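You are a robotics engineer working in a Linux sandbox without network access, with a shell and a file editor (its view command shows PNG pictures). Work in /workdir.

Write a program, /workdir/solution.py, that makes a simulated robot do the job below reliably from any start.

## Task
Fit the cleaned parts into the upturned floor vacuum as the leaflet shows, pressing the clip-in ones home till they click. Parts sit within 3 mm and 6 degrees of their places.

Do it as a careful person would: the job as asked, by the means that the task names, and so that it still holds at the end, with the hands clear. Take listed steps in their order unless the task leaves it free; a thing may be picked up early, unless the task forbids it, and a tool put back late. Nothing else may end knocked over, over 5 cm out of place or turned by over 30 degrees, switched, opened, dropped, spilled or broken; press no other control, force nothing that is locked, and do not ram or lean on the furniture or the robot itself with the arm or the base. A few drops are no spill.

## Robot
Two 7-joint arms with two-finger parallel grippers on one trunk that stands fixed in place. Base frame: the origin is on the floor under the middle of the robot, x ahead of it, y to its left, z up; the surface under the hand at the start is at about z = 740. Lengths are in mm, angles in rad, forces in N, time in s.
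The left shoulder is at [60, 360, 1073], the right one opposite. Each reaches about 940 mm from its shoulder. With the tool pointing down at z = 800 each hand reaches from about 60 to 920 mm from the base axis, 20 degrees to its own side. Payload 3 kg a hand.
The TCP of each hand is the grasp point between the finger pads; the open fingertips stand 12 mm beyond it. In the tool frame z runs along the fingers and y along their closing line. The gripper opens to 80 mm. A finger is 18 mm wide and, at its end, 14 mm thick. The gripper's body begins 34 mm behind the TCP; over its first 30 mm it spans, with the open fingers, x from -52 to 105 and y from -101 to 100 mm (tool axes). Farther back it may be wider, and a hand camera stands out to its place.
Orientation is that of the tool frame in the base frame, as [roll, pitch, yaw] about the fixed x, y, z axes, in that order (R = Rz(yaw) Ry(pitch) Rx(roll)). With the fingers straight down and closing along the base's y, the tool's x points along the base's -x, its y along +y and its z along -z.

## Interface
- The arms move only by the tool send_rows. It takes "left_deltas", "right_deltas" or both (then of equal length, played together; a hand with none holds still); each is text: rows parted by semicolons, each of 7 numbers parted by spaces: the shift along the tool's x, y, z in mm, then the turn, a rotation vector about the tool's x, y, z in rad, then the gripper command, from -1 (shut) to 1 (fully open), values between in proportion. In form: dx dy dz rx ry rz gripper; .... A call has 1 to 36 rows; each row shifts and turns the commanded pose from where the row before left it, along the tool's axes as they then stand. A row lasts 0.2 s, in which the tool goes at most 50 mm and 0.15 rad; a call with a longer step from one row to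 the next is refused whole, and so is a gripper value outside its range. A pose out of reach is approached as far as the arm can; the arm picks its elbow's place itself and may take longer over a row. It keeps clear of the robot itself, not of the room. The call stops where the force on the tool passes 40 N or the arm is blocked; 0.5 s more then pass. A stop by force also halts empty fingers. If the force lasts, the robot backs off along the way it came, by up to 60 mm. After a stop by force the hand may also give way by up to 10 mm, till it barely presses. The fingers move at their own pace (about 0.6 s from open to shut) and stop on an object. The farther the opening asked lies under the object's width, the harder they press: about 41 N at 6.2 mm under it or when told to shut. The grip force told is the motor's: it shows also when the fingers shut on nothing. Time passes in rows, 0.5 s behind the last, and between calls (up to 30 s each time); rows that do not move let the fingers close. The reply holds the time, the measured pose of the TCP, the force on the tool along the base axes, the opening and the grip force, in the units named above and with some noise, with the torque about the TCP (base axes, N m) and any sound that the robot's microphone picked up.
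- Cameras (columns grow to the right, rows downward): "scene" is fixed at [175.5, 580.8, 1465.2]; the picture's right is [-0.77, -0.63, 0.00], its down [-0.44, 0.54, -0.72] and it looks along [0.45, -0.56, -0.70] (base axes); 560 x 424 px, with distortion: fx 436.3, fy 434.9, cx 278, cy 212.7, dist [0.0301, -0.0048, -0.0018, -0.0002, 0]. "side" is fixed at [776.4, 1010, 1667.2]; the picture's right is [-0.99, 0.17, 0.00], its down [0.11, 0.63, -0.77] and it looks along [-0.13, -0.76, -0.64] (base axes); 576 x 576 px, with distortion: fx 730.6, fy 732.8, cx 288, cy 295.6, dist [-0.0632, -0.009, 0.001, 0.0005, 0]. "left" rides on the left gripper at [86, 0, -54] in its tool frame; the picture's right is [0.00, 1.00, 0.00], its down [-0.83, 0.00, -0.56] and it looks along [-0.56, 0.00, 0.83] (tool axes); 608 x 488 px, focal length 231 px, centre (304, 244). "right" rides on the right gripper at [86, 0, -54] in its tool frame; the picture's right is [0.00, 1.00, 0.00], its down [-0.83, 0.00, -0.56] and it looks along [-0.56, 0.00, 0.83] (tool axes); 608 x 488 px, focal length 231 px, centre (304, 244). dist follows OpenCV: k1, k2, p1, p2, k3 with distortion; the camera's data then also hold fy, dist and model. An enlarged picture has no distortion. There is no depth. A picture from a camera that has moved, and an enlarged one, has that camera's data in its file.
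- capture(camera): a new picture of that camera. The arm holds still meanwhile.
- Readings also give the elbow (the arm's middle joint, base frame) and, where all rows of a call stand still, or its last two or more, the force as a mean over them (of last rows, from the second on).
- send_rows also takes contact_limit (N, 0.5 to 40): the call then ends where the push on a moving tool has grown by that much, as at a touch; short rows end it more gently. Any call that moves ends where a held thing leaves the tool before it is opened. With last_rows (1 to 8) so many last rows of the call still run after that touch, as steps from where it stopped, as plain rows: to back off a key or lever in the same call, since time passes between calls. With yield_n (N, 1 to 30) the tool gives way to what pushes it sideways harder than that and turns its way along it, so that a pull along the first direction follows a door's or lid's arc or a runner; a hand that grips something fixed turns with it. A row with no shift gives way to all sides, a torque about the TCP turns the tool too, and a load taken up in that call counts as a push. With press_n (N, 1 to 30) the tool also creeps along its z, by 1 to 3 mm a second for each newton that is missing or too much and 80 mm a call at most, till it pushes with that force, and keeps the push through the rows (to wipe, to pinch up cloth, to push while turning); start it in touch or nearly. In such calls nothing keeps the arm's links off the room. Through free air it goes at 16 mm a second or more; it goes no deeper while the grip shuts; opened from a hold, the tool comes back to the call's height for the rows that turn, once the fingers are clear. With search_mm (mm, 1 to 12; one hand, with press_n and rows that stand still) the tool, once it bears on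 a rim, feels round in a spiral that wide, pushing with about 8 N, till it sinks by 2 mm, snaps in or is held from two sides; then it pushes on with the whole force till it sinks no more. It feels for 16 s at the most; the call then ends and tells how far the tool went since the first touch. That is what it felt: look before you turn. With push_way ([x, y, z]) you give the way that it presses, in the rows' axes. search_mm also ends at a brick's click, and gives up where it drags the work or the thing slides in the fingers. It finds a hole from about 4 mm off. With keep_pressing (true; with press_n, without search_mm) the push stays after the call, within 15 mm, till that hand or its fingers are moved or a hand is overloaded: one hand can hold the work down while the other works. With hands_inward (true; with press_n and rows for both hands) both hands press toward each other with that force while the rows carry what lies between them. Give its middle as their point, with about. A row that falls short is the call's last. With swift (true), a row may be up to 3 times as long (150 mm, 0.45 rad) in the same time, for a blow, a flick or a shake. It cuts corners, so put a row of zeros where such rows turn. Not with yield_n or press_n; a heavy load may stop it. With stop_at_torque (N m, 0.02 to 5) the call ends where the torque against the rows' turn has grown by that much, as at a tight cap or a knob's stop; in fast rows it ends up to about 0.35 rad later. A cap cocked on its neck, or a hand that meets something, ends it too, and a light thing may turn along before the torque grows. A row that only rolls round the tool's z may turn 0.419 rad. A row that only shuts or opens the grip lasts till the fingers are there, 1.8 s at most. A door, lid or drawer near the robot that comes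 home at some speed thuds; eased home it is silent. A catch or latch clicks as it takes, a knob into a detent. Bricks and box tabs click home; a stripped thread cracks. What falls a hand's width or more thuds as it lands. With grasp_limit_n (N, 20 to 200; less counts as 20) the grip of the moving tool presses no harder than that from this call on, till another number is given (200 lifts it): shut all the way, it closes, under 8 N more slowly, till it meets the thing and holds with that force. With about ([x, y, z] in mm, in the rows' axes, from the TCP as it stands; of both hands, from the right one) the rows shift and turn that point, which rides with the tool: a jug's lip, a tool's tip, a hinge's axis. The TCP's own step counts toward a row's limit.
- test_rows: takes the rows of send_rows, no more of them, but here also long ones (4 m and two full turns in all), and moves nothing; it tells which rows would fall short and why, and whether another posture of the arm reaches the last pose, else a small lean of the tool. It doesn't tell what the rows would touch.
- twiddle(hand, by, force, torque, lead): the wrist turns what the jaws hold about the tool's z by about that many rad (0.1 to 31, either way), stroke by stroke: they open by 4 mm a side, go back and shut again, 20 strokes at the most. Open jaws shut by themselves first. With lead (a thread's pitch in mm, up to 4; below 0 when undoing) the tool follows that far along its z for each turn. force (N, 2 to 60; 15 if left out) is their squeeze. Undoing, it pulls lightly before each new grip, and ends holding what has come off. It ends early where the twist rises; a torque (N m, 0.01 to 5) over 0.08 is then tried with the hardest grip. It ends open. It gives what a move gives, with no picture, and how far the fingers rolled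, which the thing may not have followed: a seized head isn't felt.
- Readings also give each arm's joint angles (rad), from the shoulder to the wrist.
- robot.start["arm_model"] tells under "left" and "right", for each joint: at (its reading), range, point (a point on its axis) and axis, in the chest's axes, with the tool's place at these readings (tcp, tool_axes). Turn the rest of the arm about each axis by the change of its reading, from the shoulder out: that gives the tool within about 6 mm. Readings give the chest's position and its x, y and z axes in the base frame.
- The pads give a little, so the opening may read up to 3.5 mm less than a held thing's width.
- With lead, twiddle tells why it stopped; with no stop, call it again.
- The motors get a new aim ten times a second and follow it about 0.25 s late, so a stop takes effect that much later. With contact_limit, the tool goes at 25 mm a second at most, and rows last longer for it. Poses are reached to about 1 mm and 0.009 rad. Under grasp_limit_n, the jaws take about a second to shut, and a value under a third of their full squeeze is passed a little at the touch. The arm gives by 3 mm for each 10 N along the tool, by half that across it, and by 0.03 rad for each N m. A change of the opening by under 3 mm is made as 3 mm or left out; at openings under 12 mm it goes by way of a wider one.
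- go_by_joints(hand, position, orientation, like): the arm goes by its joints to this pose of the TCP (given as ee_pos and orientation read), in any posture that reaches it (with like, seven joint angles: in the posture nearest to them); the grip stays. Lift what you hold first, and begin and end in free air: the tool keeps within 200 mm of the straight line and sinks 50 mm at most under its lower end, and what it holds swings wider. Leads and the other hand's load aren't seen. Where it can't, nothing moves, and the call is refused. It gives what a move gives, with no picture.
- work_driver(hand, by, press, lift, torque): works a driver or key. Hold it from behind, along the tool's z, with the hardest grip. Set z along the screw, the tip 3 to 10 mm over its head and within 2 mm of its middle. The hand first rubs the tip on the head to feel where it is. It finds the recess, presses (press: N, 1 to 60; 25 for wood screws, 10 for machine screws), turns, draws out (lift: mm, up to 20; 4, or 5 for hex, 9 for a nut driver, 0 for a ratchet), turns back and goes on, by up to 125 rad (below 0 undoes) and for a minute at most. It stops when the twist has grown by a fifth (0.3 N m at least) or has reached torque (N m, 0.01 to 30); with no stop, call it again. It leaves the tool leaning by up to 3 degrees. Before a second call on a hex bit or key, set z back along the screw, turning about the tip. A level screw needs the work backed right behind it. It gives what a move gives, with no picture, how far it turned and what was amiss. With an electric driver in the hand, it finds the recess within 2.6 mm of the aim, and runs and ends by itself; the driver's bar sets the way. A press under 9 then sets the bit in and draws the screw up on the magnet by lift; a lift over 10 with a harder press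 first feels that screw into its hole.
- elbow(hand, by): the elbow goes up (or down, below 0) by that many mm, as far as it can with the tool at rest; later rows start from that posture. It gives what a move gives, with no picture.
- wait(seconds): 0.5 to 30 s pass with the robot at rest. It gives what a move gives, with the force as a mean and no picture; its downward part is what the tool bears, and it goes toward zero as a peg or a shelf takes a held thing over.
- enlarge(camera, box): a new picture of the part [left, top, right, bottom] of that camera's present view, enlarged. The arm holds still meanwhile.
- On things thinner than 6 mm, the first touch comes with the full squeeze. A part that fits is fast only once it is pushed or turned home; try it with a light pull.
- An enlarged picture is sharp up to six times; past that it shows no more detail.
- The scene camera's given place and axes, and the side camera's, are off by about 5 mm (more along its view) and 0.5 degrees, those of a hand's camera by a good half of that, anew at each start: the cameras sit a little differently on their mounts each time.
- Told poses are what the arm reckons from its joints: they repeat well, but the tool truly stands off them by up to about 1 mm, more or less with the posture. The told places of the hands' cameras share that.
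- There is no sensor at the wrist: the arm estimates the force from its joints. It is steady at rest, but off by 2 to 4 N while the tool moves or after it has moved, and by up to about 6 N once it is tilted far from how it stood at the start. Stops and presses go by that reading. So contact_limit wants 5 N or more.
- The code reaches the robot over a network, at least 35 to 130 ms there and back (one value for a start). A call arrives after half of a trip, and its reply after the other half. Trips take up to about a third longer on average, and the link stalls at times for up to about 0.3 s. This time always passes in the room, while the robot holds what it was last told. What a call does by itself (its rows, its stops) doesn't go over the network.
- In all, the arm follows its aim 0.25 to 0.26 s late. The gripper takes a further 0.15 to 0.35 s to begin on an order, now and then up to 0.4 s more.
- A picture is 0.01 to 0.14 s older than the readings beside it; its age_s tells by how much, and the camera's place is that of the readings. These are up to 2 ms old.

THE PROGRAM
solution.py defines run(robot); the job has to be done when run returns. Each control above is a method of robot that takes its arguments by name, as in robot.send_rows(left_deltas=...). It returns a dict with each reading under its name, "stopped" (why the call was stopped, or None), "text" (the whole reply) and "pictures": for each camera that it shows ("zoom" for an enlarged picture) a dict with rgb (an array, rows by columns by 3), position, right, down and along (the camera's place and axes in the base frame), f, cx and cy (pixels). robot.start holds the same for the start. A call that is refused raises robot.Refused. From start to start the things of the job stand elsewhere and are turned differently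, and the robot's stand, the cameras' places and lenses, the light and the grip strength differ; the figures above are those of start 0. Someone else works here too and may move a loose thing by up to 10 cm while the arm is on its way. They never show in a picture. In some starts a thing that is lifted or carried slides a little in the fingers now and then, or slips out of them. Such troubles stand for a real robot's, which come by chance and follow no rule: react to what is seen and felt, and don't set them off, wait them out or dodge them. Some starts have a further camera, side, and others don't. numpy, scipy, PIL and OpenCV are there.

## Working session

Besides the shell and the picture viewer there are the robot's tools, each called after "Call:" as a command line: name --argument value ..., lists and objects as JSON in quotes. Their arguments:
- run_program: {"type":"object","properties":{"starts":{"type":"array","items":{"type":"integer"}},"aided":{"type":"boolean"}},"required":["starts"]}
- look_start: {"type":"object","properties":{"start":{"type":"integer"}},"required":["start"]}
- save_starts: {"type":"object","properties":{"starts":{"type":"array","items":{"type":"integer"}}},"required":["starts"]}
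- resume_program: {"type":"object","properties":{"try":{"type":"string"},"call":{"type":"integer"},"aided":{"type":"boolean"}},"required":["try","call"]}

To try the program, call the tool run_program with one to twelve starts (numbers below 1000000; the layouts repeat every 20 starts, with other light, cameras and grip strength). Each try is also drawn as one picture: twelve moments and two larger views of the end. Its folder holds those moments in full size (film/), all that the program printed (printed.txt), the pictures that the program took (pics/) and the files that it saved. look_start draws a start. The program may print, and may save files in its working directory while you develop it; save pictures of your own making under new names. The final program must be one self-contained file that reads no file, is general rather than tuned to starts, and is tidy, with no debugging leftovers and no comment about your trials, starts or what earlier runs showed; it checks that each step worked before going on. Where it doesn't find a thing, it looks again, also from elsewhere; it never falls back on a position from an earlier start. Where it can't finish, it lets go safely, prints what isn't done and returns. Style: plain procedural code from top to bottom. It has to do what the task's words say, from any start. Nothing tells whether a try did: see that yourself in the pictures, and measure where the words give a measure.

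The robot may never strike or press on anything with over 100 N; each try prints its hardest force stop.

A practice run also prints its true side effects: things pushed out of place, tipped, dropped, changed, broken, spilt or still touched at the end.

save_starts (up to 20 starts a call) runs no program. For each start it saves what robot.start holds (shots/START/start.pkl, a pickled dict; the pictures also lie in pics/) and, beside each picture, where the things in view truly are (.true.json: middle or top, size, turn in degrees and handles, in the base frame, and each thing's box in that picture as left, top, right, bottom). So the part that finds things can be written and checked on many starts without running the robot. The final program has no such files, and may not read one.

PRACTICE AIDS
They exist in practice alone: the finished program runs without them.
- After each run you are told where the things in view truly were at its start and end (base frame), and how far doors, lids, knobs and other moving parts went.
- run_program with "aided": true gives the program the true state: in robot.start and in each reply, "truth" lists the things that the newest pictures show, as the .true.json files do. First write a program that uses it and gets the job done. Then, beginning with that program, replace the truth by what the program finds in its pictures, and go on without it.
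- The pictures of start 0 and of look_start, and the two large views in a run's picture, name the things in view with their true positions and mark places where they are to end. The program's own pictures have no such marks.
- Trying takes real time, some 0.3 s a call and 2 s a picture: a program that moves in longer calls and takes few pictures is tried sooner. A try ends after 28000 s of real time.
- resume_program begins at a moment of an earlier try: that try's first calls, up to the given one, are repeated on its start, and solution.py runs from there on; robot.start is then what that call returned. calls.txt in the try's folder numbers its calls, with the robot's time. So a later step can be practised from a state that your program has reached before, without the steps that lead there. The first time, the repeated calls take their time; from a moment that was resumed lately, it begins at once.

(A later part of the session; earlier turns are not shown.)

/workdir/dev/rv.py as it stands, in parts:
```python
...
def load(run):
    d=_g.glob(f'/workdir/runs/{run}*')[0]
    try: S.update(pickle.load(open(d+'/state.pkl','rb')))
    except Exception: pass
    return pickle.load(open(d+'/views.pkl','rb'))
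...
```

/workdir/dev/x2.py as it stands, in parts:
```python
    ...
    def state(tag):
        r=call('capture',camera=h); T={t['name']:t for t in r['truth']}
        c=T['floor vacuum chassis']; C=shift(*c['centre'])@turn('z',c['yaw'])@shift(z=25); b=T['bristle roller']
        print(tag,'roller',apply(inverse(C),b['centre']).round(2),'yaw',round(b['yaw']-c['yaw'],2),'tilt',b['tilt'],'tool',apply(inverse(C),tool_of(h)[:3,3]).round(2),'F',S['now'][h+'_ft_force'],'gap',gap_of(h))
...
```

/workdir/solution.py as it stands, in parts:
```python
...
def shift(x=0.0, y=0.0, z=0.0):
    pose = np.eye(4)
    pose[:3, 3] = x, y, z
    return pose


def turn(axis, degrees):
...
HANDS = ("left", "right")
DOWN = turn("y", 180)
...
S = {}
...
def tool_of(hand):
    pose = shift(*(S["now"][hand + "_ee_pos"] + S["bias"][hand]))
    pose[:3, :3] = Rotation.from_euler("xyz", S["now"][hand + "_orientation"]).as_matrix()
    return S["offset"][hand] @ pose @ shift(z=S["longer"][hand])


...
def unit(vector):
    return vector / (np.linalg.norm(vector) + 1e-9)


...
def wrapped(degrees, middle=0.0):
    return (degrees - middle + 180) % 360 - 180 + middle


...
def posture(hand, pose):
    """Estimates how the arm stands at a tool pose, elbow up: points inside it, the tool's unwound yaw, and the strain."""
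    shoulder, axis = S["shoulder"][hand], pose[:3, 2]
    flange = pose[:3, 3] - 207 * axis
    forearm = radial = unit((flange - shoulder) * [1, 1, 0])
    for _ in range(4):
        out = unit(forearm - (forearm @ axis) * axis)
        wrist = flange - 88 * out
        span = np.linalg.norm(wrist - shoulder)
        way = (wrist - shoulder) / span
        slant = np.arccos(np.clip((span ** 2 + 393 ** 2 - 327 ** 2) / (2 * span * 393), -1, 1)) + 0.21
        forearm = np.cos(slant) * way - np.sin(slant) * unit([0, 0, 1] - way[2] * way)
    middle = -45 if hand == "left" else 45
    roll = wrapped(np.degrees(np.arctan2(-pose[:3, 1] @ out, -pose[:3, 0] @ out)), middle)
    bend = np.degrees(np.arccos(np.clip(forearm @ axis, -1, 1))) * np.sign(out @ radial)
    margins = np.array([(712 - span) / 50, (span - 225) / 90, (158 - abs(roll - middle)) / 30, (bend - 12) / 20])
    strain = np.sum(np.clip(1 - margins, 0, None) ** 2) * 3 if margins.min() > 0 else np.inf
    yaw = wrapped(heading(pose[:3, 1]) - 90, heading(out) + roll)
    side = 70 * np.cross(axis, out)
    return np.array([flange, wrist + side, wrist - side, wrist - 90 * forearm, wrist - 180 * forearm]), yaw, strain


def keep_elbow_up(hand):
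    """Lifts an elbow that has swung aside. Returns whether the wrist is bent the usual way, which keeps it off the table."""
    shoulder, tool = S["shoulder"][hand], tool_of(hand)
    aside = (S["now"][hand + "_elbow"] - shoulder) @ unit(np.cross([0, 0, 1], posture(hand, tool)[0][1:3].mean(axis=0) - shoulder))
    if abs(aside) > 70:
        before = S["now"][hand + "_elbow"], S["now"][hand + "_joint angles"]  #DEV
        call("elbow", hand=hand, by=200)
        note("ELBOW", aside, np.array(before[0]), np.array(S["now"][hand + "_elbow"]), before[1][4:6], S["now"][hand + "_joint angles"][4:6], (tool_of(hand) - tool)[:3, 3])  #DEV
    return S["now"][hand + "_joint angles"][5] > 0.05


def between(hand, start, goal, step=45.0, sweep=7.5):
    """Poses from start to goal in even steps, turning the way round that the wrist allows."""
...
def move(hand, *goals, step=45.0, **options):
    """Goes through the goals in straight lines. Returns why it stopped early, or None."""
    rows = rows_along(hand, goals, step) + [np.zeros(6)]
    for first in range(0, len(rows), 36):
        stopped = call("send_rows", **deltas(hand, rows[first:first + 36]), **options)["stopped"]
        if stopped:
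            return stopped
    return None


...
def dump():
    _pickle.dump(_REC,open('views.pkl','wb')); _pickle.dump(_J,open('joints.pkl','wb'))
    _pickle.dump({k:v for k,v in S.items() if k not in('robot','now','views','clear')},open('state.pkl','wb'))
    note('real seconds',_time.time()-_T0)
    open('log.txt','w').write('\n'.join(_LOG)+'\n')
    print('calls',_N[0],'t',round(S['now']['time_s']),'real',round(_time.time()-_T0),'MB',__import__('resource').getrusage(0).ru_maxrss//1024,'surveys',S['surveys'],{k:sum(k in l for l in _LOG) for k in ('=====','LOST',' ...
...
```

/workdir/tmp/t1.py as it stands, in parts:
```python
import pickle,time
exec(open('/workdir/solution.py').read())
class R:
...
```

```bash
cd /workdir && cat > tmp/bend.py <<'E'
import pickle,glob,sys
exec(open('/workdir/solution.py').read())
rows=[]
for f in sorted(glob.glob('runs/02[2-8]*/joints.pkl')):
    J=pickle.load(open(f,'rb')); st=pickle.load(open(f.replace('joints','state'),'rb')); S['shoulder']=st['shoulder']
    last={}
    for n,c,r in J:
        if c!='send_rows': continue
        for h in HANDS:
            p=np.array(r[h+'_ee_pos'])
            if h in last and np.linalg.norm(p-last[h])<15: continue
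            last[h]=p
            T=shift(*p); T[:3,:3]=Rotation.from_euler('xyz',r[h+'_orientation']).as_matrix()
            shoulder, axis = S["shoulder"][h], T[:3, 2]
            flange = T[:3, 3] - 207 * axis
            forearm = radial = unit((flange - shoulder) * [1, 1, 0])
            for _ in range(4):
                out = unit(forearm - (forearm @ axis) * axis)
                wrist = flange - 88 * out
                span = np.linalg.norm(wrist - shoulder)
                way = (wrist - shoulder) / span
                slant = np.arccos(np.clip((span ** 2 + 393 ** 2 - 327 ** 2) / (2 * span * 393), -1, 1)) + 0.21
                forearm = np.cos(slant) * way - np.sin(slant) * unit([0, 0, 1] - way[2] * way)
            middle = -45 if h == "left" else 45
            roll = wrapped(np.degrees(np.arctan2(-T[:3, 1] @ out, -T[:3, 0] @ out)), middle)
            bend = np.degrees(np.arccos(np.clip(forearm @ axis, -1, 1))) * np.sign(out @ radial)
            side=unit(np.cross([0,0,1],way))
            inpl=np.degrees(np.arctan2(np.cross(forearm,axis)@side, forearm@axis))
            q=np.degrees(r[h+'_joint angles'])
            rows.append((f[5:17],n,h,axis[2],bend,inpl,roll,q[4],q[5],q[6],middle,p[2]))
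pickle.dump(rows,open('tmp/bend.pkl','wb'))
A=np.array([r[3:] for r in rows],float)
print(len(A))
err=wrapped(A[:,3]-A[:,6])
for lo,hi in ((-90,0),(0,10),(10,20),(20,30),(30,45),(45,200)):
    m=(A[:,2]>=lo)&(A[:,2]<hi)
    if m.any(): print('inplane',lo,hi,m.sum(),'flipped',(A[m,5]<3).sum(),'roll err pct',np.round(np.percentile(abs(err[m]),[50,90,99,100])),'bend err',np.round(np.percentile(A[m,1]-A[m,5],[1,50,99])))
for r in rows:
    if r[8]<8 or abs(r[9]-r[10])>161: print(r[0],r[1],r[2],np.round(r[3],2),np.round(r[4:10]))
E
OMP_NUM_THREADS=1 python3 tmp/bend.py
```

```text
Traceback (most recent call last):
  File "/workdir/tmp/bend.py", line 5, in <module>
    J=pickle.load(open(f,'rb')); st=pickle.load(open(f.replace('joints','state'),'rb')); S['shoulder']=st['shoulder']
                                                                                                       ~~^^^^^^^^^^^^
KeyError: 'shoulder'
```

```bash
cd /workdir && sed -i "s/S\['shoulder'\]=st\['shoulder'\]/S['shoulder']=st.get('shoulder')\n    if not S['shoulder']: continue/" tmp/bend.py && OMP_NUM_THREADS=1 python3 tmp/bend.py
```

```text
6257
inplane -90 0 73 flipped 6 roll err pct [  2.  92. 154. 176.] bend err [-7.  7. 61.]
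inplane 0 10 63 flipped 0 roll err pct [  9. 108. 159. 176.] bend err [-24.   3.  18.]
inplane 10 20 193 flipped 2 roll err pct [  7. 109. 163. 179.] bend err [-14.   0.  13.]
inplane 20 30 863 flipped 0 roll err pct [ 14. 125. 170. 177.] bend err [-10.  -1.   8.]
inplane 30 45 2302 flipped 0 roll err pct [ 13. 117. 171. 180.] bend err [-9. -1.  7.]
inplane 45 200 2763 flipped 0 roll err pct [ 11.  92. 163. 180.] bend err [-12.  -0.   6.]
024_start111 454 right -0.8 [  52.   41.  145.   49.   54. -146.]
024_start111 457 right -0.8 [  45.   30.  155.   59.   49. -157.]
024_start111 459 right -0.8 [  50.   38.  148.   52.   52. -149.]
024_start111 515 right -0.97 [  47.   46.  127.  -23.   48. -123.]
024_start111 518 right -0.97 [  44.   43.  127.  -24.   46. -123.]
024_start111 519 right -0.97 [  44.   43.  126.  -24.   45. -122.]
024_start111 520 right -0.97 [  43.   42.  126.  -24.   45. -122.]
024_start111 524 right -0.97 [  44.   43.  126.  -22.   45. -124.]
024_start111 572 right -0.84 [  68.   64.  126.   31.   67. -125.]
024_start111 573 right -0.84 [  48.   39.  143.   48.   50. -144.]
024_start111 576 right -0.84 [  44.   31.  148.   54.   46. -150.]
024_start111 577 right -0.84 [  42.   29.  151.   57.   45. -153.]
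024_start111 578 right -0.84 [  41.   26.  154.   59.   44. -156.]
024_start111 582 right -0.84 [  42.   29.  151.   56.   45. -153.]
024_start111 608 right -1.0 [  47.   47.  127.  -11.   47. -121.]
024_start111 611 right -1.0 [  44.   44.  128.  -11.   45. -121.]
024_start111 614 right -1.0 [  40.   40.  127.  -11.   41. -120.]
024_start111 616 right -1.0 [  47.   47.  127.  -10.   48. -121.]
024_start111 620 right -1.0 [  46.   46.  127.  -10.   46. -121.]
024_start111 621 right -1.0 [  42.   42.  127.  -12.   43. -121.]
024_start111 626 right -1.0 [  46.   46.  128.  -11.   46. -121.]
024_start111 631 right -0.98 [  50.   49.  148.   -2.   49. -141.]
024_start111 632 right -0.92 [  66.   66.  165.    1.   65. -160.]
024_start111 633 right -0.84 [  88.   88.  175.   -1.   88. -172.]
024_start111 637 right -0.84 [  87.   87.  179.   -4.   87. -176.]
024_start111 638 right -0.84 [  85.   85.  179.   -5.   86. -176.]
024_start111 639 right -0.84 [  84.   84.  179.   -5.   85. -176.]
024_start111 643 right -0.84 [  86.   86.  179.   -5.   86. -176.]
024_start111 671 right -1.0 [  34.   34.  168.   -8.   34. -163.]
024_start111 674 right -1.0 [  35.   35.  170.   -8.   35. -165.]
024_start111 675 right -1.0 [  33.   33.  170.   -8.   33. -164.]
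024_start111 676 right -1.0 [  31.   31.  168.   -9.   31. -163.]
024_start111 680 right -1.0 [  33.   33.  169.   -9.   34. -163.]
024_start115 396 right -0.93 [  60.   58.  146.   -9.   58. -129.]
024_start115 398 right -0.84 [  88.   88.  174.  -10.   89. -166.]
024_start115 402 right -0.84 [  82.   82.  174.  -11.   83. -165.]
024_start115 403 right -0.84 [  80.   80.  174.  -11.   81. -166.]
024_start115 404 right -0.84 [  79.   79.  174.  -11.   79. -166.]
024_start115 408 right -0.84 [  80.   80.  174.  -11.   81. -166.]
024_start115 410 right -1.0 [  46.   46.  158.  -12.   47. -150.]
024_start115 434 right -1.0 [  40.   40.  136.   -9.   40. -130.]
024_start115 438 right -1.0 [  36.   36.  136.  -10.   37. -129.]
024_start115 439 right -1.0 [  32.   32.  135.  -12.   33. -127.]
024_start115 441 right -1.0 [  40.   40.  135.   -8.   40. -130.]
024_start115 446 right -1.0 [  34.   34.  135.  -11.   35. -128.]
024_start115 451 right -1.0 [  38.   38.  136.   -9.   39. -129.]
024_start115 663 right -0.97 [  54.   53.  116.   19.   54. -116.]
024_start115 666 right -0.97 [  52.   50.  118.   19.   52. -118.]
024_start115 667 right -0.97 [  50.   48.  119.   19.   50. -119.]
024_start115 668 right -0.97 [  49.   47.  120.   21.   49. -120.]
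024_start115 672 right -0.97 [  50.   49.  118.   20.   50. -119.]
024_start115 674 right -0.97 [  34.   32.  139.   21.   34. -137.]
024_start115 678 right -0.97 [  31.   28.  141.   21.   30. -137.]
024_start115 682 right -0.97 [  39.   37.  135.   21.   39. -135.]
024_start116 96 right -1.0 [  32.   32.  135.  -22.   34. -120.]
024_start116 103 right -1.0 [  38.   38.  133.  -17.   39. -120.]
024_start116 106 right -1.0 [  36.   36.  134.  -21.   38. -121.]
024_start116 107 right -1.0 [  33.   33.  135.  -22.   35. -120.]
024_start116 108 right -1.0 [  31.   31.  134.  -24.   33. -118.]
024_start116 110 right -1.0 [  36.   36.  134.  -21.   38. -120.]
024_start116 218 right -1.0 [  41.   41.  134.  -11.   42. -126.]
024_start116 220 right -1.0 [  40.   40.  134.  -11.   41. -125.]
024_start116 224 right -1.0 [  44.   44.  131.  -11.   45. -125.]
024_start116 227 right -1.0 [  44.   44.  133.  -10.   44. -127.]
024_start116 228 right -1.0 [  43.   43.  134.  -11.   44. -127.]
024_start116 229 right -1.0 [  41.   41.  134.  -12.   41. -126.]
024_start116 231 right -1.0 [  45.   45.  134.  -11.   45. -127.]
024_start116 544 right -1.0 [  37.   37.  142.  -29.   41. -123.]
024_start116 547 right -1.0 [  29.   29.  142.  -12.   30. -134.]
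024_start116 549 right -1.0 [  36.   36.  142.  -10.   36. -136.]
024_start116 569 right -0.88 [ 13.  10.  81.  27.   6. -49.]
024_start116 570 right -0.54 [ 45. -13. 148.  11.  -7. -94.]
024_start116 572 right -0.54 [  46.  -16.  152.  101.   33. -154.]
024_start116 577 right -0.54 [  46.  -18.  155.  104.   36. -157.]
024_start116 582 right -0.54 [  45.  -12.  147.  100.   38. -148.]
024_start126 481 left -0.88 [  16.    8.  -72.  -46.    6. -100.]
024_start126 664 right -0.99 [  28.   27.  157.    8.   28. -156.]
024_start126 665 right -0.93 [  44.   42.  200.  -19.   44. -199.]
024_start126 672 right -0.84 [  35.   13.  206.  -87.   61. -203.]
024_start126 674 right -0.84 [  34.   10.  200.  -84.   45. -200.]
024_start126 675 right -0.84 [  33.    7.  196.  -87.   47. -197.]
024_start126 679 right -0.83 [  35.   11.  202.  -82.   46. -201.]
024_start126 681 right -1.0 [  28.   28.  215.  -63.   52. -174.]
024_start126 683 right -0.9 [-13.  11.  32. -72.  -1. -93.]
024_start130 398 right -0.98 [  8.   8. -85. -55.   6.  52.]
024_start130 706 right -0.89 [  59.   59.  193.   -7.   59. -195.]
024_start130 707 right -0.58 [  58.   22.  211.  -90.   82. -208.]
024_start130 709 right -0.54 [  55.    6.  206.  -99.   80. -208.]
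024_start130 714 right -0.53 [  56.    3.  203.  -96.   72. -204.]
024_start130 718 right -0.53 [  57.    9.  209.  -90.   67. -209.]
024_start130 776 right -0.97 [  33.   30.  133.   10.   30. -120.]
024_start130 777 right -0.97 [  30.   27.  134.   10.   27. -121.]
024_start130 781 right -0.97 [  33.   30.  132.   10.   30. -120.]
024_start130 783 right -0.97 [  36.   33.  135.   15.   34. -128.]
024_start130 786 right -0.97 [  34.   31.  136.   12.   31. -127.]
024_start130 791 right -0.97 [  31.   28.  139.   11.   28. -126.]
024_start130 793 right -0.97 [  40.   38.  132.   18.   40. -130.]
024_start133 449 right -1.0 [  56.   56.  131.   10.   57. -136.]
024_start133 453 right -1.0 [  54.   54.  132.   11.   54. -137.]
024_start133 455 right -1.0 [  51.   51.  131.   10.   52. -136.]
024_start133 457 right -1.0 [  57.   57.  131.   10.   58. -136.]
024_start133 462 right -1.0 [  53.   53.  131.   10.   54. -136.]
024_start133 467 right -1.0 [  56.   56.  132.    9.   56. -136.]
025_start141 531 right -0.93 [  87.   87.  171.    9.   88. -177.]
025_start141 532 right -0.84 [  81.   80.  219.  -35.   88. -209.]
025_start141 534 right -0.84 [  51.   46.  204.  -28.   49. -208.]
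025_start141 537 right -0.84 [  47.   41.  201.  -27.   43. -208.]
025_start141 538 right -0.84 [  44.   37.  198.  -27.   39. -207.]
025_start141 539 right -0.84 [  42.   34.  196.  -28.   37. -205.]
025_start141 543 right -0.84 [  44.   37.  199.  -29.   40. -206.]
025_start141 545 right -1.0 [  29.   29.  204.    2.   29. -207.]
025_start141 547 right -0.89 [-14.  13.  14.  89.   6. 120.]
025_start141 563 right -1.0 [  40.   40.  137.  -12.   41. -130.]
025_start141 565 right -1.0 [  38.   38.  137.  -11.   39. -130.]
025_start141 569 right -1.0 [  43.   43.  138.  -10.   44. -131.]
025_start143 207 right -0.97 [  52.   51.  145.   26.   55. -152.]
025_start143 211 right -0.96 [  50.   49.  145.   28.   54. -153.]
025_start143 216 right -0.99 [  49.   49.  140.   21.   52. -148.]
025_start143 219 right -1.0 [  39.   39.  134.   20.   41. -147.]
025_start143 220 right -1.0 [  37.   37.  134.   20.   39. -147.]
025_start143 221 right -1.0 [  34.   34.  134.   21.   36. -148.]
025_start143 223 right -1.0 [  38.   38.  134.   18.   40. -145.]
025_start143 226 right -1.0 [  31.   31.  123.   14.   32. -132.]
025_start143 227 right -1.0 [  29.   29.  123.   17.   30. -134.]
025_start143 228 right -1.0 [  26.   26.  123.   19.   27. -136.]
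025_start143 230 right -1.0 [  31.   31.  124.   14.   32. -133.]
025_start145 77 right -1.0 [  49.   49.  149.  -12.   50. -142.]
025_start145 78 right -1.0 [  44.   44.  149.  -14.   45. -141.]
025_start145 81 right -1.0 [  47.   47.  152.  -14.   48. -144.]
025_start145 82 right -1.0 [  45.   45.  151.  -15.   46. -143.]
025_start145 83 right -1.0 [  43.   43.  152.  -15.   44. -144.]
025_start145 87 right -1.0 [  46.   46.  151.  -15.   47. -143.]
025_start145 89 right -1.0 [  40.   40.  135.  -16.   41. -125.]
025_start145 93 right -1.0 [  37.   37.  135.  -17.   39. -125.]
025_start145 96 right -1.0 [  43.   43.  135.  -15.   44. -126.]
025_start145 99 right -1.0 [  41.   41.  135.  -17.   42. -125.]
025_start145 100 right -1.0 [  38.   38.  136.  -16.   39. -125.]
025_start145 101 right -1.0 [  36.   36.  135.  -18.   38. -124.]
025_start145 103 right -1.0 [  41.   41.  135.  -16.   42. -125.]
025_start145 127 right -1.0 [  37.   37.  136.  -24.   40. -120.]
025_start145 130 right -1.0 [  43.   43.  136.  -19.   45. -123.]
025_start145 133 right -1.0 [  42.   42.  135.  -21.   44. -122.]
025_start145 134 right -1.0 [  38.   38.  135.  -23.   41. -121.]
025_start145 137 right -1.0 [  42.   42.  136.  -21.   44. -122.]
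025_start145 554 right -0.97 [  39.   39.  178.  -16.   41. -166.]
025_start145 556 right -0.97 [  26.   26.  178.  -40.   33. -149.]
025_start145 558 right -0.97 [  37.   37.  178.  -22.   39. -162.]
025_start145 656 right -1.0 [  37.   37.  159.  -17.   38. -148.]
025_start145 659 right -1.0 [  38.   38.  160.  -19.   39. -149.]
025_start145 660 right -1.0 [  36.   36.  160.  -20.   37. -148.]
025_start145 661 right -1.0 [  34.   34.  161.  -20.   36. -148.]
025_start145 665 right -1.0 [  36.   36.  160.  -20.   38. -148.]
025_start147 199 right -1.0 [  30.   30.  144.  -23.   33. -128.]
025_start147 203 right -1.0 [  28.   28.  144.  -27.   31. -126.]
025_start147 208 right -1.0 [  30.   30.  139.  -23.   32. -127.]
025_start147 211 right -1.0 [  33.   33.  146.  -23.   36. -131.]
025_start147 212 right -1.0 [  32.   32.  146.  -24.   35. -130.]
025_start147 213 right -1.0 [  30.   30.  146.  -27.   33. -128.]
025_start147 215 right -1.0 [  34.   34.  146.  -23.   36. -130.]
025_start147 218 right -1.0 [  25.   25.  136.  -16.   26. -125.]
025_start147 219 right -1.0 [  23.   23.  136.  -21.   25. -121.]
025_start147 220 right -1.0 [  20.   20.  136.  -27.   22. -117.]
025_start147 222 right -1.0 [  26.   26.  136.  -16.   27. -125.]
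025_start147 238 right -0.97 [  45.   44.  158.  -16.   45. -138.]
025_start147 243 right -0.97 [  41.   41.  158.    5.   41. -153.]
025_start147 247 right -0.97 [  49.   49.  156.    6.   49. -153.]
025_start147 250 right -1.0 [  30.   30.  143.   -6.   30. -139.]
025_start147 251 right -1.0 [  24.   24.  143.   -9.   25. -137.]
025_start147 257 right -1.0 [  29.   29.  143.   -6.   29. -138.]
025_start147 342 right -0.97 [  38.   38.  161.    8.   38. -157.]
025_start147 345 right -0.97 [  28.   27.  166.   19.   28. -168.]
025_start147 346 right -0.96 [  24.   23.  168.   26.   25. -172.]
025_start147 347 right -0.97 [  20.   18.  172.   32.   21. -177.]
025_start147 351 right -0.97 [  25.   23.  168.   24.   25. -172.]
025_start147 353 right -0.97 [  45.   44.  161.    9.   45. -160.]
025_start147 357 right -0.97 [  42.   41.  161.    9.   41. -160.]
025_start147 365 right -0.97 [  36.   35.  162.   11.   36. -161.]
025_start147 367 right -0.97 [  20.   19.  171.   28.   21. -175.]
025_start147 369 right -0.97 [  32.   31.  163.   14.   32. -163.]
025_start147 510 right -1.0 [  48.   48.  157.  -16.   50. -148.]
025_start147 513 right -1.0 [  53.   53.  160.  -17.   54. -151.]
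025_start147 514 right -1.0 [  50.   50.  160.  -17.   52. -151.]
025_start147 515 right -1.0 [  49.   49.  160.  -18.   50. -151.]
025_start147 519 right -1.0 [  52.   52.  160.  -17.   53. -151.]
025_start148 376 right -1.0 [  42.   42.  148.  -11.   43. -142.]
025_start148 382 right -1.0 [  45.   45.  148.  -11.   45. -141.]
025_start148 577 right -1.0 [  43.   43.  151.  -25.   46. -136.]
025_start148 581 right -1.0 [  45.   45.  153.  -23.   48. -140.]
025_start148 582 right -1.0 [  43.   43.  153.  -23.   45. -139.]
025_start148 583 right -1.0 [  41.   41.  153.  -24.   44. -139.]
025_start148 587 right -1.0 [  43.   43.  153.  -24.   46. -139.]
025_start148 615 right -0.92 [  41.   36.  141.   28.   39. -137.]
025_start148 616 right -0.84 [  58.   58.  182.   -4.   58. -181.]
025_start148 620 right -0.84 [  51.   51.  182.   -9.   52. -177.]
025_start148 621 right -0.84 [  47.   47.  181.  -12.   48. -175.]
025_start148 622 right -0.84 [  45.   45.  181.  -14.   46. -173.]
025_start148 626 right -0.84 [  48.   48.  181.  -11.   49. -175.]
025_start148 628 right -1.0 [  29.   29.  160.   -9.   29. -153.]
025_start148 643 right -1.0 [  28.   28.  121.   -6.   28. -116.]
025_start148 649 right -1.0 [  31.   31.  121.   -5.   31. -117.]
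025_start148 691 right -1.0 [  33.   33.  148.   -6.   33. -144.]
025_start148 694 right -1.0 [  33.   33.  150.   -7.   33. -145.]
025_start148 695 right -1.0 [  30.   30.  150.   -7.   31. -145.]
025_start148 696 right -1.0 [  29.   29.  150.   -6.   29. -145.]
025_start148 700 right -1.0 [  31.   31.  149.   -7.   31. -145.]
025_start149 594 right -0.93 [  62.   60.  127.   17.   60. -123.]
025_start149 595 right -0.84 [  94.   94.  165.   12.   94. -166.]
025_start149 596 right -0.84 [  76.   75.  167.   13.   76. -170.]
025_start149 599 right -0.84 [  74.   74.  168.   13.   74. -170.]
025_start149 600 right -0.84 [  72.   71.  168.   13.   72. -171.]
025_start149 601 right -0.84 [  70.   70.  169.   13.   71. -171.]
025_start149 605 right -0.84 [  72.   72.  168.   14.   72. -171.]
025_start149 607 right -1.0 [  38.   37.  145.    9.   38. -148.]
026_start140 217 right -1.0 [  38.   38.  148.  -15.   39. -139.]
026_start140 221 right -1.0 [  36.   36.  149.  -16.   37. -139.]
026_start140 224 right -1.0 [  43.   43.  148.  -13.   44. -140.]
026_start140 227 right -1.0 [  41.   41.  148.  -14.   42. -139.]
026_start140 228 right -1.0 [  37.   37.  149.  -16.   38. -138.]
026_start140 234 right -1.0 [  40.   40.  149.  -15.   41. -139.]
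026_start142 313 right -1.0 [  36.   36.  144.  -39.   43. -119.]
026_start142 317 right -1.0 [  34.   34.  144.  -17.   35. -133.]
026_start142 321 right -1.0 [  33.   33.  144.  -17.   34. -132.]
026_start142 323 right -1.0 [  40.   40.  144.  -14.   41. -135.]
026_start142 326 right -1.0 [  38.   38.  144.  -15.   39. -134.]
026_start142 327 right -1.0 [  34.   34.  144.  -17.   36. -132.]
026_start142 333 right -1.0 [  38.   38.  144.  -16.   39. -134.]
026_start142 1038 right -0.71 [  74.   70.  198.   26.   68. -190.]
026_start142 1042 right -0.91 [  26.   20.  151.   29.   22. -141.]
026_start142 1067 right -0.79 [  53.   40.  113.   59.   59. -117.]
026_start142 1068 right -0.79 [  51.   37.  115.   61.   58. -119.]
026_start142 1069 right -0.79 [  50.   35.  117.   63.   56. -121.]
026_start144 314 right -0.96 [  37.   35.  116.   26.   37. -116.]
026_start144 317 right -0.97 [  33.   30.  120.   28.   33. -120.]
026_start144 318 right -0.97 [  31.   27.  123.   29.   31. -122.]
026_start144 319 right -0.97 [  28.   24.  125.   32.   28. -125.]
026_start144 323 right -0.97 [  35.   32.  119.   27.   35. -119.]
026_start144 377 right -0.94 [  40.   35.  122.   41.   43. -127.]
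026_start144 382 right -0.87 [  46.   37.  136.   50.   50. -140.]
026_start144 383 right -0.87 [  44.   34.  139.   53.   48. -143.]
026_start144 384 right -0.87 [  43.   32.  140.   54.   47. -144.]
026_start144 388 right -0.87 [  48.   40.  134.   47.   51. -138.]
026_start144 567 right -0.97 [  33.   30.  121.   25.   32. -118.]
026_start144 568 right -0.97 [  31.   27.  124.   26.   29. -120.]
026_start144 569 right -0.97 [  29.   25.  125.   26.   27. -121.]
026_start144 573 right -0.97 [  35.   33.  119.   24.   35. -117.]
026_start153 211 right -0.77 [  38.   14.  130.   73.   39. -129.]
026_start153 215 right -0.77 [  36.    8.  136.   81.   37. -134.]
026_start153 216 right -0.77 [  35.    5.  140.   84.   37. -138.]
026_start153 217 right -0.77 [  35.    3.  144.   87.   36. -142.]
026_start153 221 right -0.77 [  35.    6.  140.   84.   37. -138.]
026_start153 799 right -1.0 [  50.   50.  144.  -28.   54. -128.]
026_start153 804 right -1.0 [  48.   48.  144.  -10.   48. -138.]
026_start153 805 right -1.0 [  45.   45.  144.  -11.   46. -138.]
026_start153 807 right -1.0 [  52.   52.  144.   -9.   52. -139.]
026_start153 810 right -1.0 [  49.   49.  143.  -10.   49. -138.]
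026_start153 812 right -1.0 [  45.   45.  144.  -11.   46. -138.]
026_start153 814 right -1.0 [  48.   48.  144.  -10.   49. -138.]
026_start153 891 right -0.99 [  56.   56.  174.    8.   56. -174.]
026_start153 892 right -0.99 [  39.   39.  177.    9.   39. -176.]
026_start153 895 right -0.99 [  37.   37.  178.    8.   37. -175.]
026_start153 896 right -0.99 [  35.   34.  178.    8.   34. -175.]
026_start153 897 right -0.99 [  33.   32.  179.    8.   32. -176.]
026_start153 901 right -0.99 [  35.   34.  179.    9.   35. -176.]
026_start153 954 left -0.92 [  58.   57. -213.  -26.   60. -208.]
028_start157 109 right -1.0 [  45.   45.  148.  -37.   52. -127.]
028_start157 111 right -1.0 [  44.   44.  148.  -13.   44. -140.]
028_start157 112 right -1.0 [  42.   42.  148.  -14.   43. -140.]
028_start157 114 right -1.0 [  45.   45.  148.  -13.   46. -140.]
028_start157 353 right -0.97 [  41.   41.  148.  -30.   45. -138.]
028_start157 357 right -0.96 [  39.   38.  147.  -32.   42. -137.]
028_start157 359 right -0.96 [  36.   35.  147.  -33.   39. -136.]
028_start157 361 right -0.96 [  41.   40.  148.  -31.   44. -138.]
028_start157 364 right -1.0 [  66.   66.  156.  -23.   68. -148.]
028_start157 366 right -1.0 [  65.   65.  156.  -23.   66. -148.]
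028_start157 368 right -1.0 [  66.   66.  156.  -23.   68. -148.]
028_start157 650 right -0.71 [ 29.  -1. 132.  20.  -3. -82.]
028_start157 655 right -0.7 [  29.   -3.  135.   94.   25. -131.]
028_start157 657 right -0.71 [  29.   -4.  138.   97.   24. -134.]
028_start157 659 right -0.71 [  28.    1.  128.   88.   25. -123.]
028_start159 525 left -0.71 [  33.   -9. -148.   14.  -14.  -87.]
028_start159 557 left -0.6 [  41.  -15. -152.   16.  -15.  -96.]
028_start159 559 left -0.6 [  42.  -17. -156.  -71.  -31.  -12.]
028_start159 598 left -0.59 [  56.   20. -211.  -89.   78. -209.]
028_start159 600 left -0.54 [  55.    4. -206. -100.   79. -208.]
028_start159 612 left -0.53 [  56.    7. -208.  -90.   65. -209.]
028_start160 268 right -0.97 [  49.   49.  153.   14.   50. -155.]
028_start160 271 right -0.97 [  45.   45.  154.   16.   46. -156.]
028_start160 272 right -0.96 [  43.   42.  155.   17.   43. -158.]
028_start160 273 right -0.97 [  40.   39.  155.   18.   41. -158.]
028_start160 277 right -0.96 [  43.   42.  155.   17.   44. -157.]
028_start160 312 right -0.97 [  33.   33.  147.  -34.   38. -135.]
028_start160 315 right -0.97 [  32.   32.  147.  -34.   37. -134.]
028_start160 318 right -0.97 [  29.   29.  146.  -36.   34. -133.]
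028_start160 320 right -0.97 [  35.   35.  148.  -33.   40. -136.]
028_start160 323 right -1.0 [  55.   55.  157.  -25.   58. -145.]
028_start160 325 right -1.0 [  52.   52.  156.  -26.   55. -144.]
028_start160 327 right -1.0 [  55.   55.  156.  -25.   57. -144.]
028_start160 528 right -0.93 [  35.   28.  132.   39.   34. -131.]
028_start160 529 right -0.84 [  53.   49.  155.   28.   52. -152.]
028_start160 533 right -0.84 [  50.   45.  158.   27.   47. -153.]
028_start160 534 right -0.84 [  47.   42.  159.   27.   44. -153.]
028_start160 535 right -0.83 [  46.   40.  161.   27.   43. -155.]
028_start160 539 right -0.84 [  48.   42.  159.   27.   45. -154.]
028_start160 568 right -1.0 [  53.   53.  144.   -9.   53. -139.]
028_start160 571 right -1.0 [  56.   56.  145.   -9.   56. -141.]
028_start160 572 right -1.0 [  54.   54.  145.  -10.   54. -141.]
028_start160 573 right -1.0 [  53.   53.  145.   -9.   54. -141.]
028_start160 577 right -1.0 [  55.   55.  145.  -10.   55. -141.]
028_start161 629 right -0.93 [  87.   87.  170.    1.   86. -167.]
028_start161 630 right -0.84 [  81.   80.  219.  -34.   88. -209.]
028_start161 632 right -0.84 [  51.   46.  204.  -27.   48. -209.]
028_start161 635 right -0.84 [  47.   40.  201.  -27.   43. -208.]
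028_start161 636 right -0.84 [  44.   37.  198.  -27.   39. -208.]
028_start161 637 right -0.84 [  42.   34.  196.  -27.   36. -206.]
028_start161 641 right -0.84 [  45.   38.  199.  -28.   40. -206.]
028_start161 643 right -1.0 [  37.   37.  204.   -1.   37. -204.]
028_start161 644 right -0.89 [ -13.   13.   79.    9.    0. -176.]
028_start161 645 right -0.55 [  41.  -13.   36.   47.   -5. -140.]
028_start161 659 right -1.0 [  40.   40.  137.  -14.   41. -128.]
028_start161 661 right -1.0 [  38.   38.  138.  -15.   39. -128.]
028_start161 665 right -1.0 [  42.   42.  137.  -14.   43. -128.]
028_start162 112 right -1.0 [  30.   30.  121.    2.   30. -122.]
028_start162 115 right -1.0 [  27.   27.  125.    2.   27. -126.]
028_start162 116 right -1.0 [  25.   25.  124.    2.   25. -125.]
028_start162 117 right -1.0 [  23.   23.  124.    2.   23. -125.]
028_start162 121 right -1.0 [  25.   25.  124.    1.   25. -125.]
028_start162 445 right -1.0 [  38.   38.  173.  -36.   44. -151.]
028_start162 449 right -1.0 [  37.   37.  174.   -4.   37. -171.]
028_start162 450 right -1.0 [  35.   35.  175.   -4.   35. -172.]
028_start162 451 right -1.0 [  34.   34.  174.   -5.   34. -171.]
028_start162 455 right -1.0 [  35.   35.  174.   -5.   35. -171.]
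028_start162 466 right -1.0 [  41.   41.  174.   -7.   41. -170.]
028_start162 468 right -1.0 [  32.   32.  174.   -8.   32. -169.]
028_start162 470 right -1.0 [  38.   38.  174.   -8.   38. -169.]
028_start162 649 right -1.0 [  42.   42.  144.  -43.   52. -118.]
028_start162 654 right -1.0 [  39.   39.  144.  -19.   41. -132.]
028_start162 655 right -1.0 [  36.   36.  144.  -20.   38. -131.]
028_start162 657 right -1.0 [  44.   44.  144.  -16.   45. -133.]
028_start162 662 right -1.0 [  38.   38.  145.  -20.   40. -132.]
028_start162 667 right -1.0 [  42.   42.  145.  -18.   44. -133.]
028_start162 688 right -0.5 [  43.  -18.  147.  102.   20. -154.]
028_start162 690 right -0.5 [  44.  -21.  152.  109.   32. -156.]
028_start162 695 right -0.5 [  45.  -23.  153.  112.   37. -156.]
028_start162 698 right -0.5 [  42.  -18.  147.  109.   36. -149.]
028_start163 85 right -1.0 [  39.   39.  145.  -16.   40. -136.]
028_start163 86 right -1.0 [  36.   36.  145.  -17.   38. -135.]
028_start163 87 right -1.0 [  35.   35.  145.  -17.   36. -135.]
028_start163 91 right -1.0 [  38.   38.  145.  -16.   39. -136.]
028_start163 93 right -1.0 [  29.   29.  133.  -13.   30. -123.]
028_start163 97 right -1.0 [  26.   26.  133.  -16.   27. -121.]
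028_start163 101 right -1.0 [  34.   34.  133.  -10.   34. -125.]
028_start163 104 right -1.0 [  30.   30.  133.  -13.   31. -123.]
028_start163 105 right -1.0 [  27.   27.  133.  -16.   28. -122.]
028_start163 106 right -1.0 [  24.   24.  132.  -18.   25. -120.]
028_start163 108 right -1.0 [  30.   30.  133.  -14.   31. -123.]
028_start163 153 right -1.0 [  29.   29.  133.   -1.   29. -132.]
028_start163 157 right -1.0 [  26.   26.  132.   -2.   26. -131.]
028_start163 160 right -1.0 [  34.   34.  133.   -1.   34. -132.]
028_start163 163 right -1.0 [  32.   32.  133.   -1.   32. -131.]
028_start163 164 right -1.0 [  27.   27.  133.   -1.   27. -132.]
028_start163 167 right -1.0 [  32.   32.  133.   -1.   32. -132.]
028_start163 241 right -0.97 [  52.   51.  144.   25.   55. -151.]
028_start163 245 right -0.97 [  49.   49.  144.   25.   52. -152.]
028_start163 250 right -0.99 [  49.   49.  140.   20.   51. -147.]
028_start163 253 right -1.0 [  38.   38.  134.   18.   40. -145.]
028_start163 254 right -1.0 [  37.   37.  134.   19.   38. -146.]
028_start163 255 right -1.0 [  34.   34.  134.   20.   36. -147.]
028_start163 257 right -1.0 [  39.   39.  134.   16.   40. -145.]
028_start163 260 right -1.0 [  31.   31.  123.   12.   31. -131.]
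028_start163 261 right -1.0 [  29.   29.  123.   13.   29. -132.]
028_start163 262 right -1.0 [  25.   25.  123.   17.   27. -135.]
028_start163 264 right -1.0 [  31.   31.  122.   11.   32. -131.]
```

```bash
cd /workdir && cat > tmp/t1.py <<'E'
import pickle
exec(open('/workdir/solution.py').read())
st=pickle.load(open('runs/028_start159/state.pkl','rb')); S.update(st)
T=shift(466,133,880); T[:3,:3]=Rotation.from_euler('xyz',np.radians([-179,58,-145])).as_matrix()
print(posture('left',T)[1:])
for yaw in (-206,-146,-86,-26,34):
    G=shift(471,134,880)@turn('z',yaw)@DOWN
    P=between('left',T,G,20,20)
    print(yaw,round(posture('left',G)[1]),[ (round(posture('left',p)[1]),round(min(posture('left',p)[2],99))) for p in P][:12])
E
python3 tmp/t1.py
```

```text
(np.float64(-325.8480722768754), inf)
-206 -206 [(-313, 99), (-299, 99), (-286, 99), (-273, 99), (-259, 99), (-246, 99), (-233, 2), (-219, 1), (-206, 0)]
-146 -146 [(-311, 99), (-296, 99), (-281, 99), (-266, 99), (-251, 3), (-236, 2), (-221, 1), (-206, 0), (-191, 0), (-176, 0), (-161, 0), (-146, 0)]
-86 -86 [(-310, 99), (-294, 99), (-278, 99), (-262, 99), (-246, 2), (-230, 1), (-214, 0), (-198, 0), (-182, 0), (-166, 0), (-150, 0), (-134, 0)]
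-26 -26 [(-309, 99), (-293, 99), (-276, 99), (-259, 99), (-243, 2), (-226, 1), (-209, 0), (-193, 0), (-176, 0), (-159, 0), (-143, 0), (-126, 0)]
34 34 [(-309, 99), (-292, 99), (-274, 99), (-257, 3), (-240, 2), (-223, 1), (-206, 0), (-189, 0), (-172, 0), (-154, 0), (-137, 0), (-120, 0)]
```

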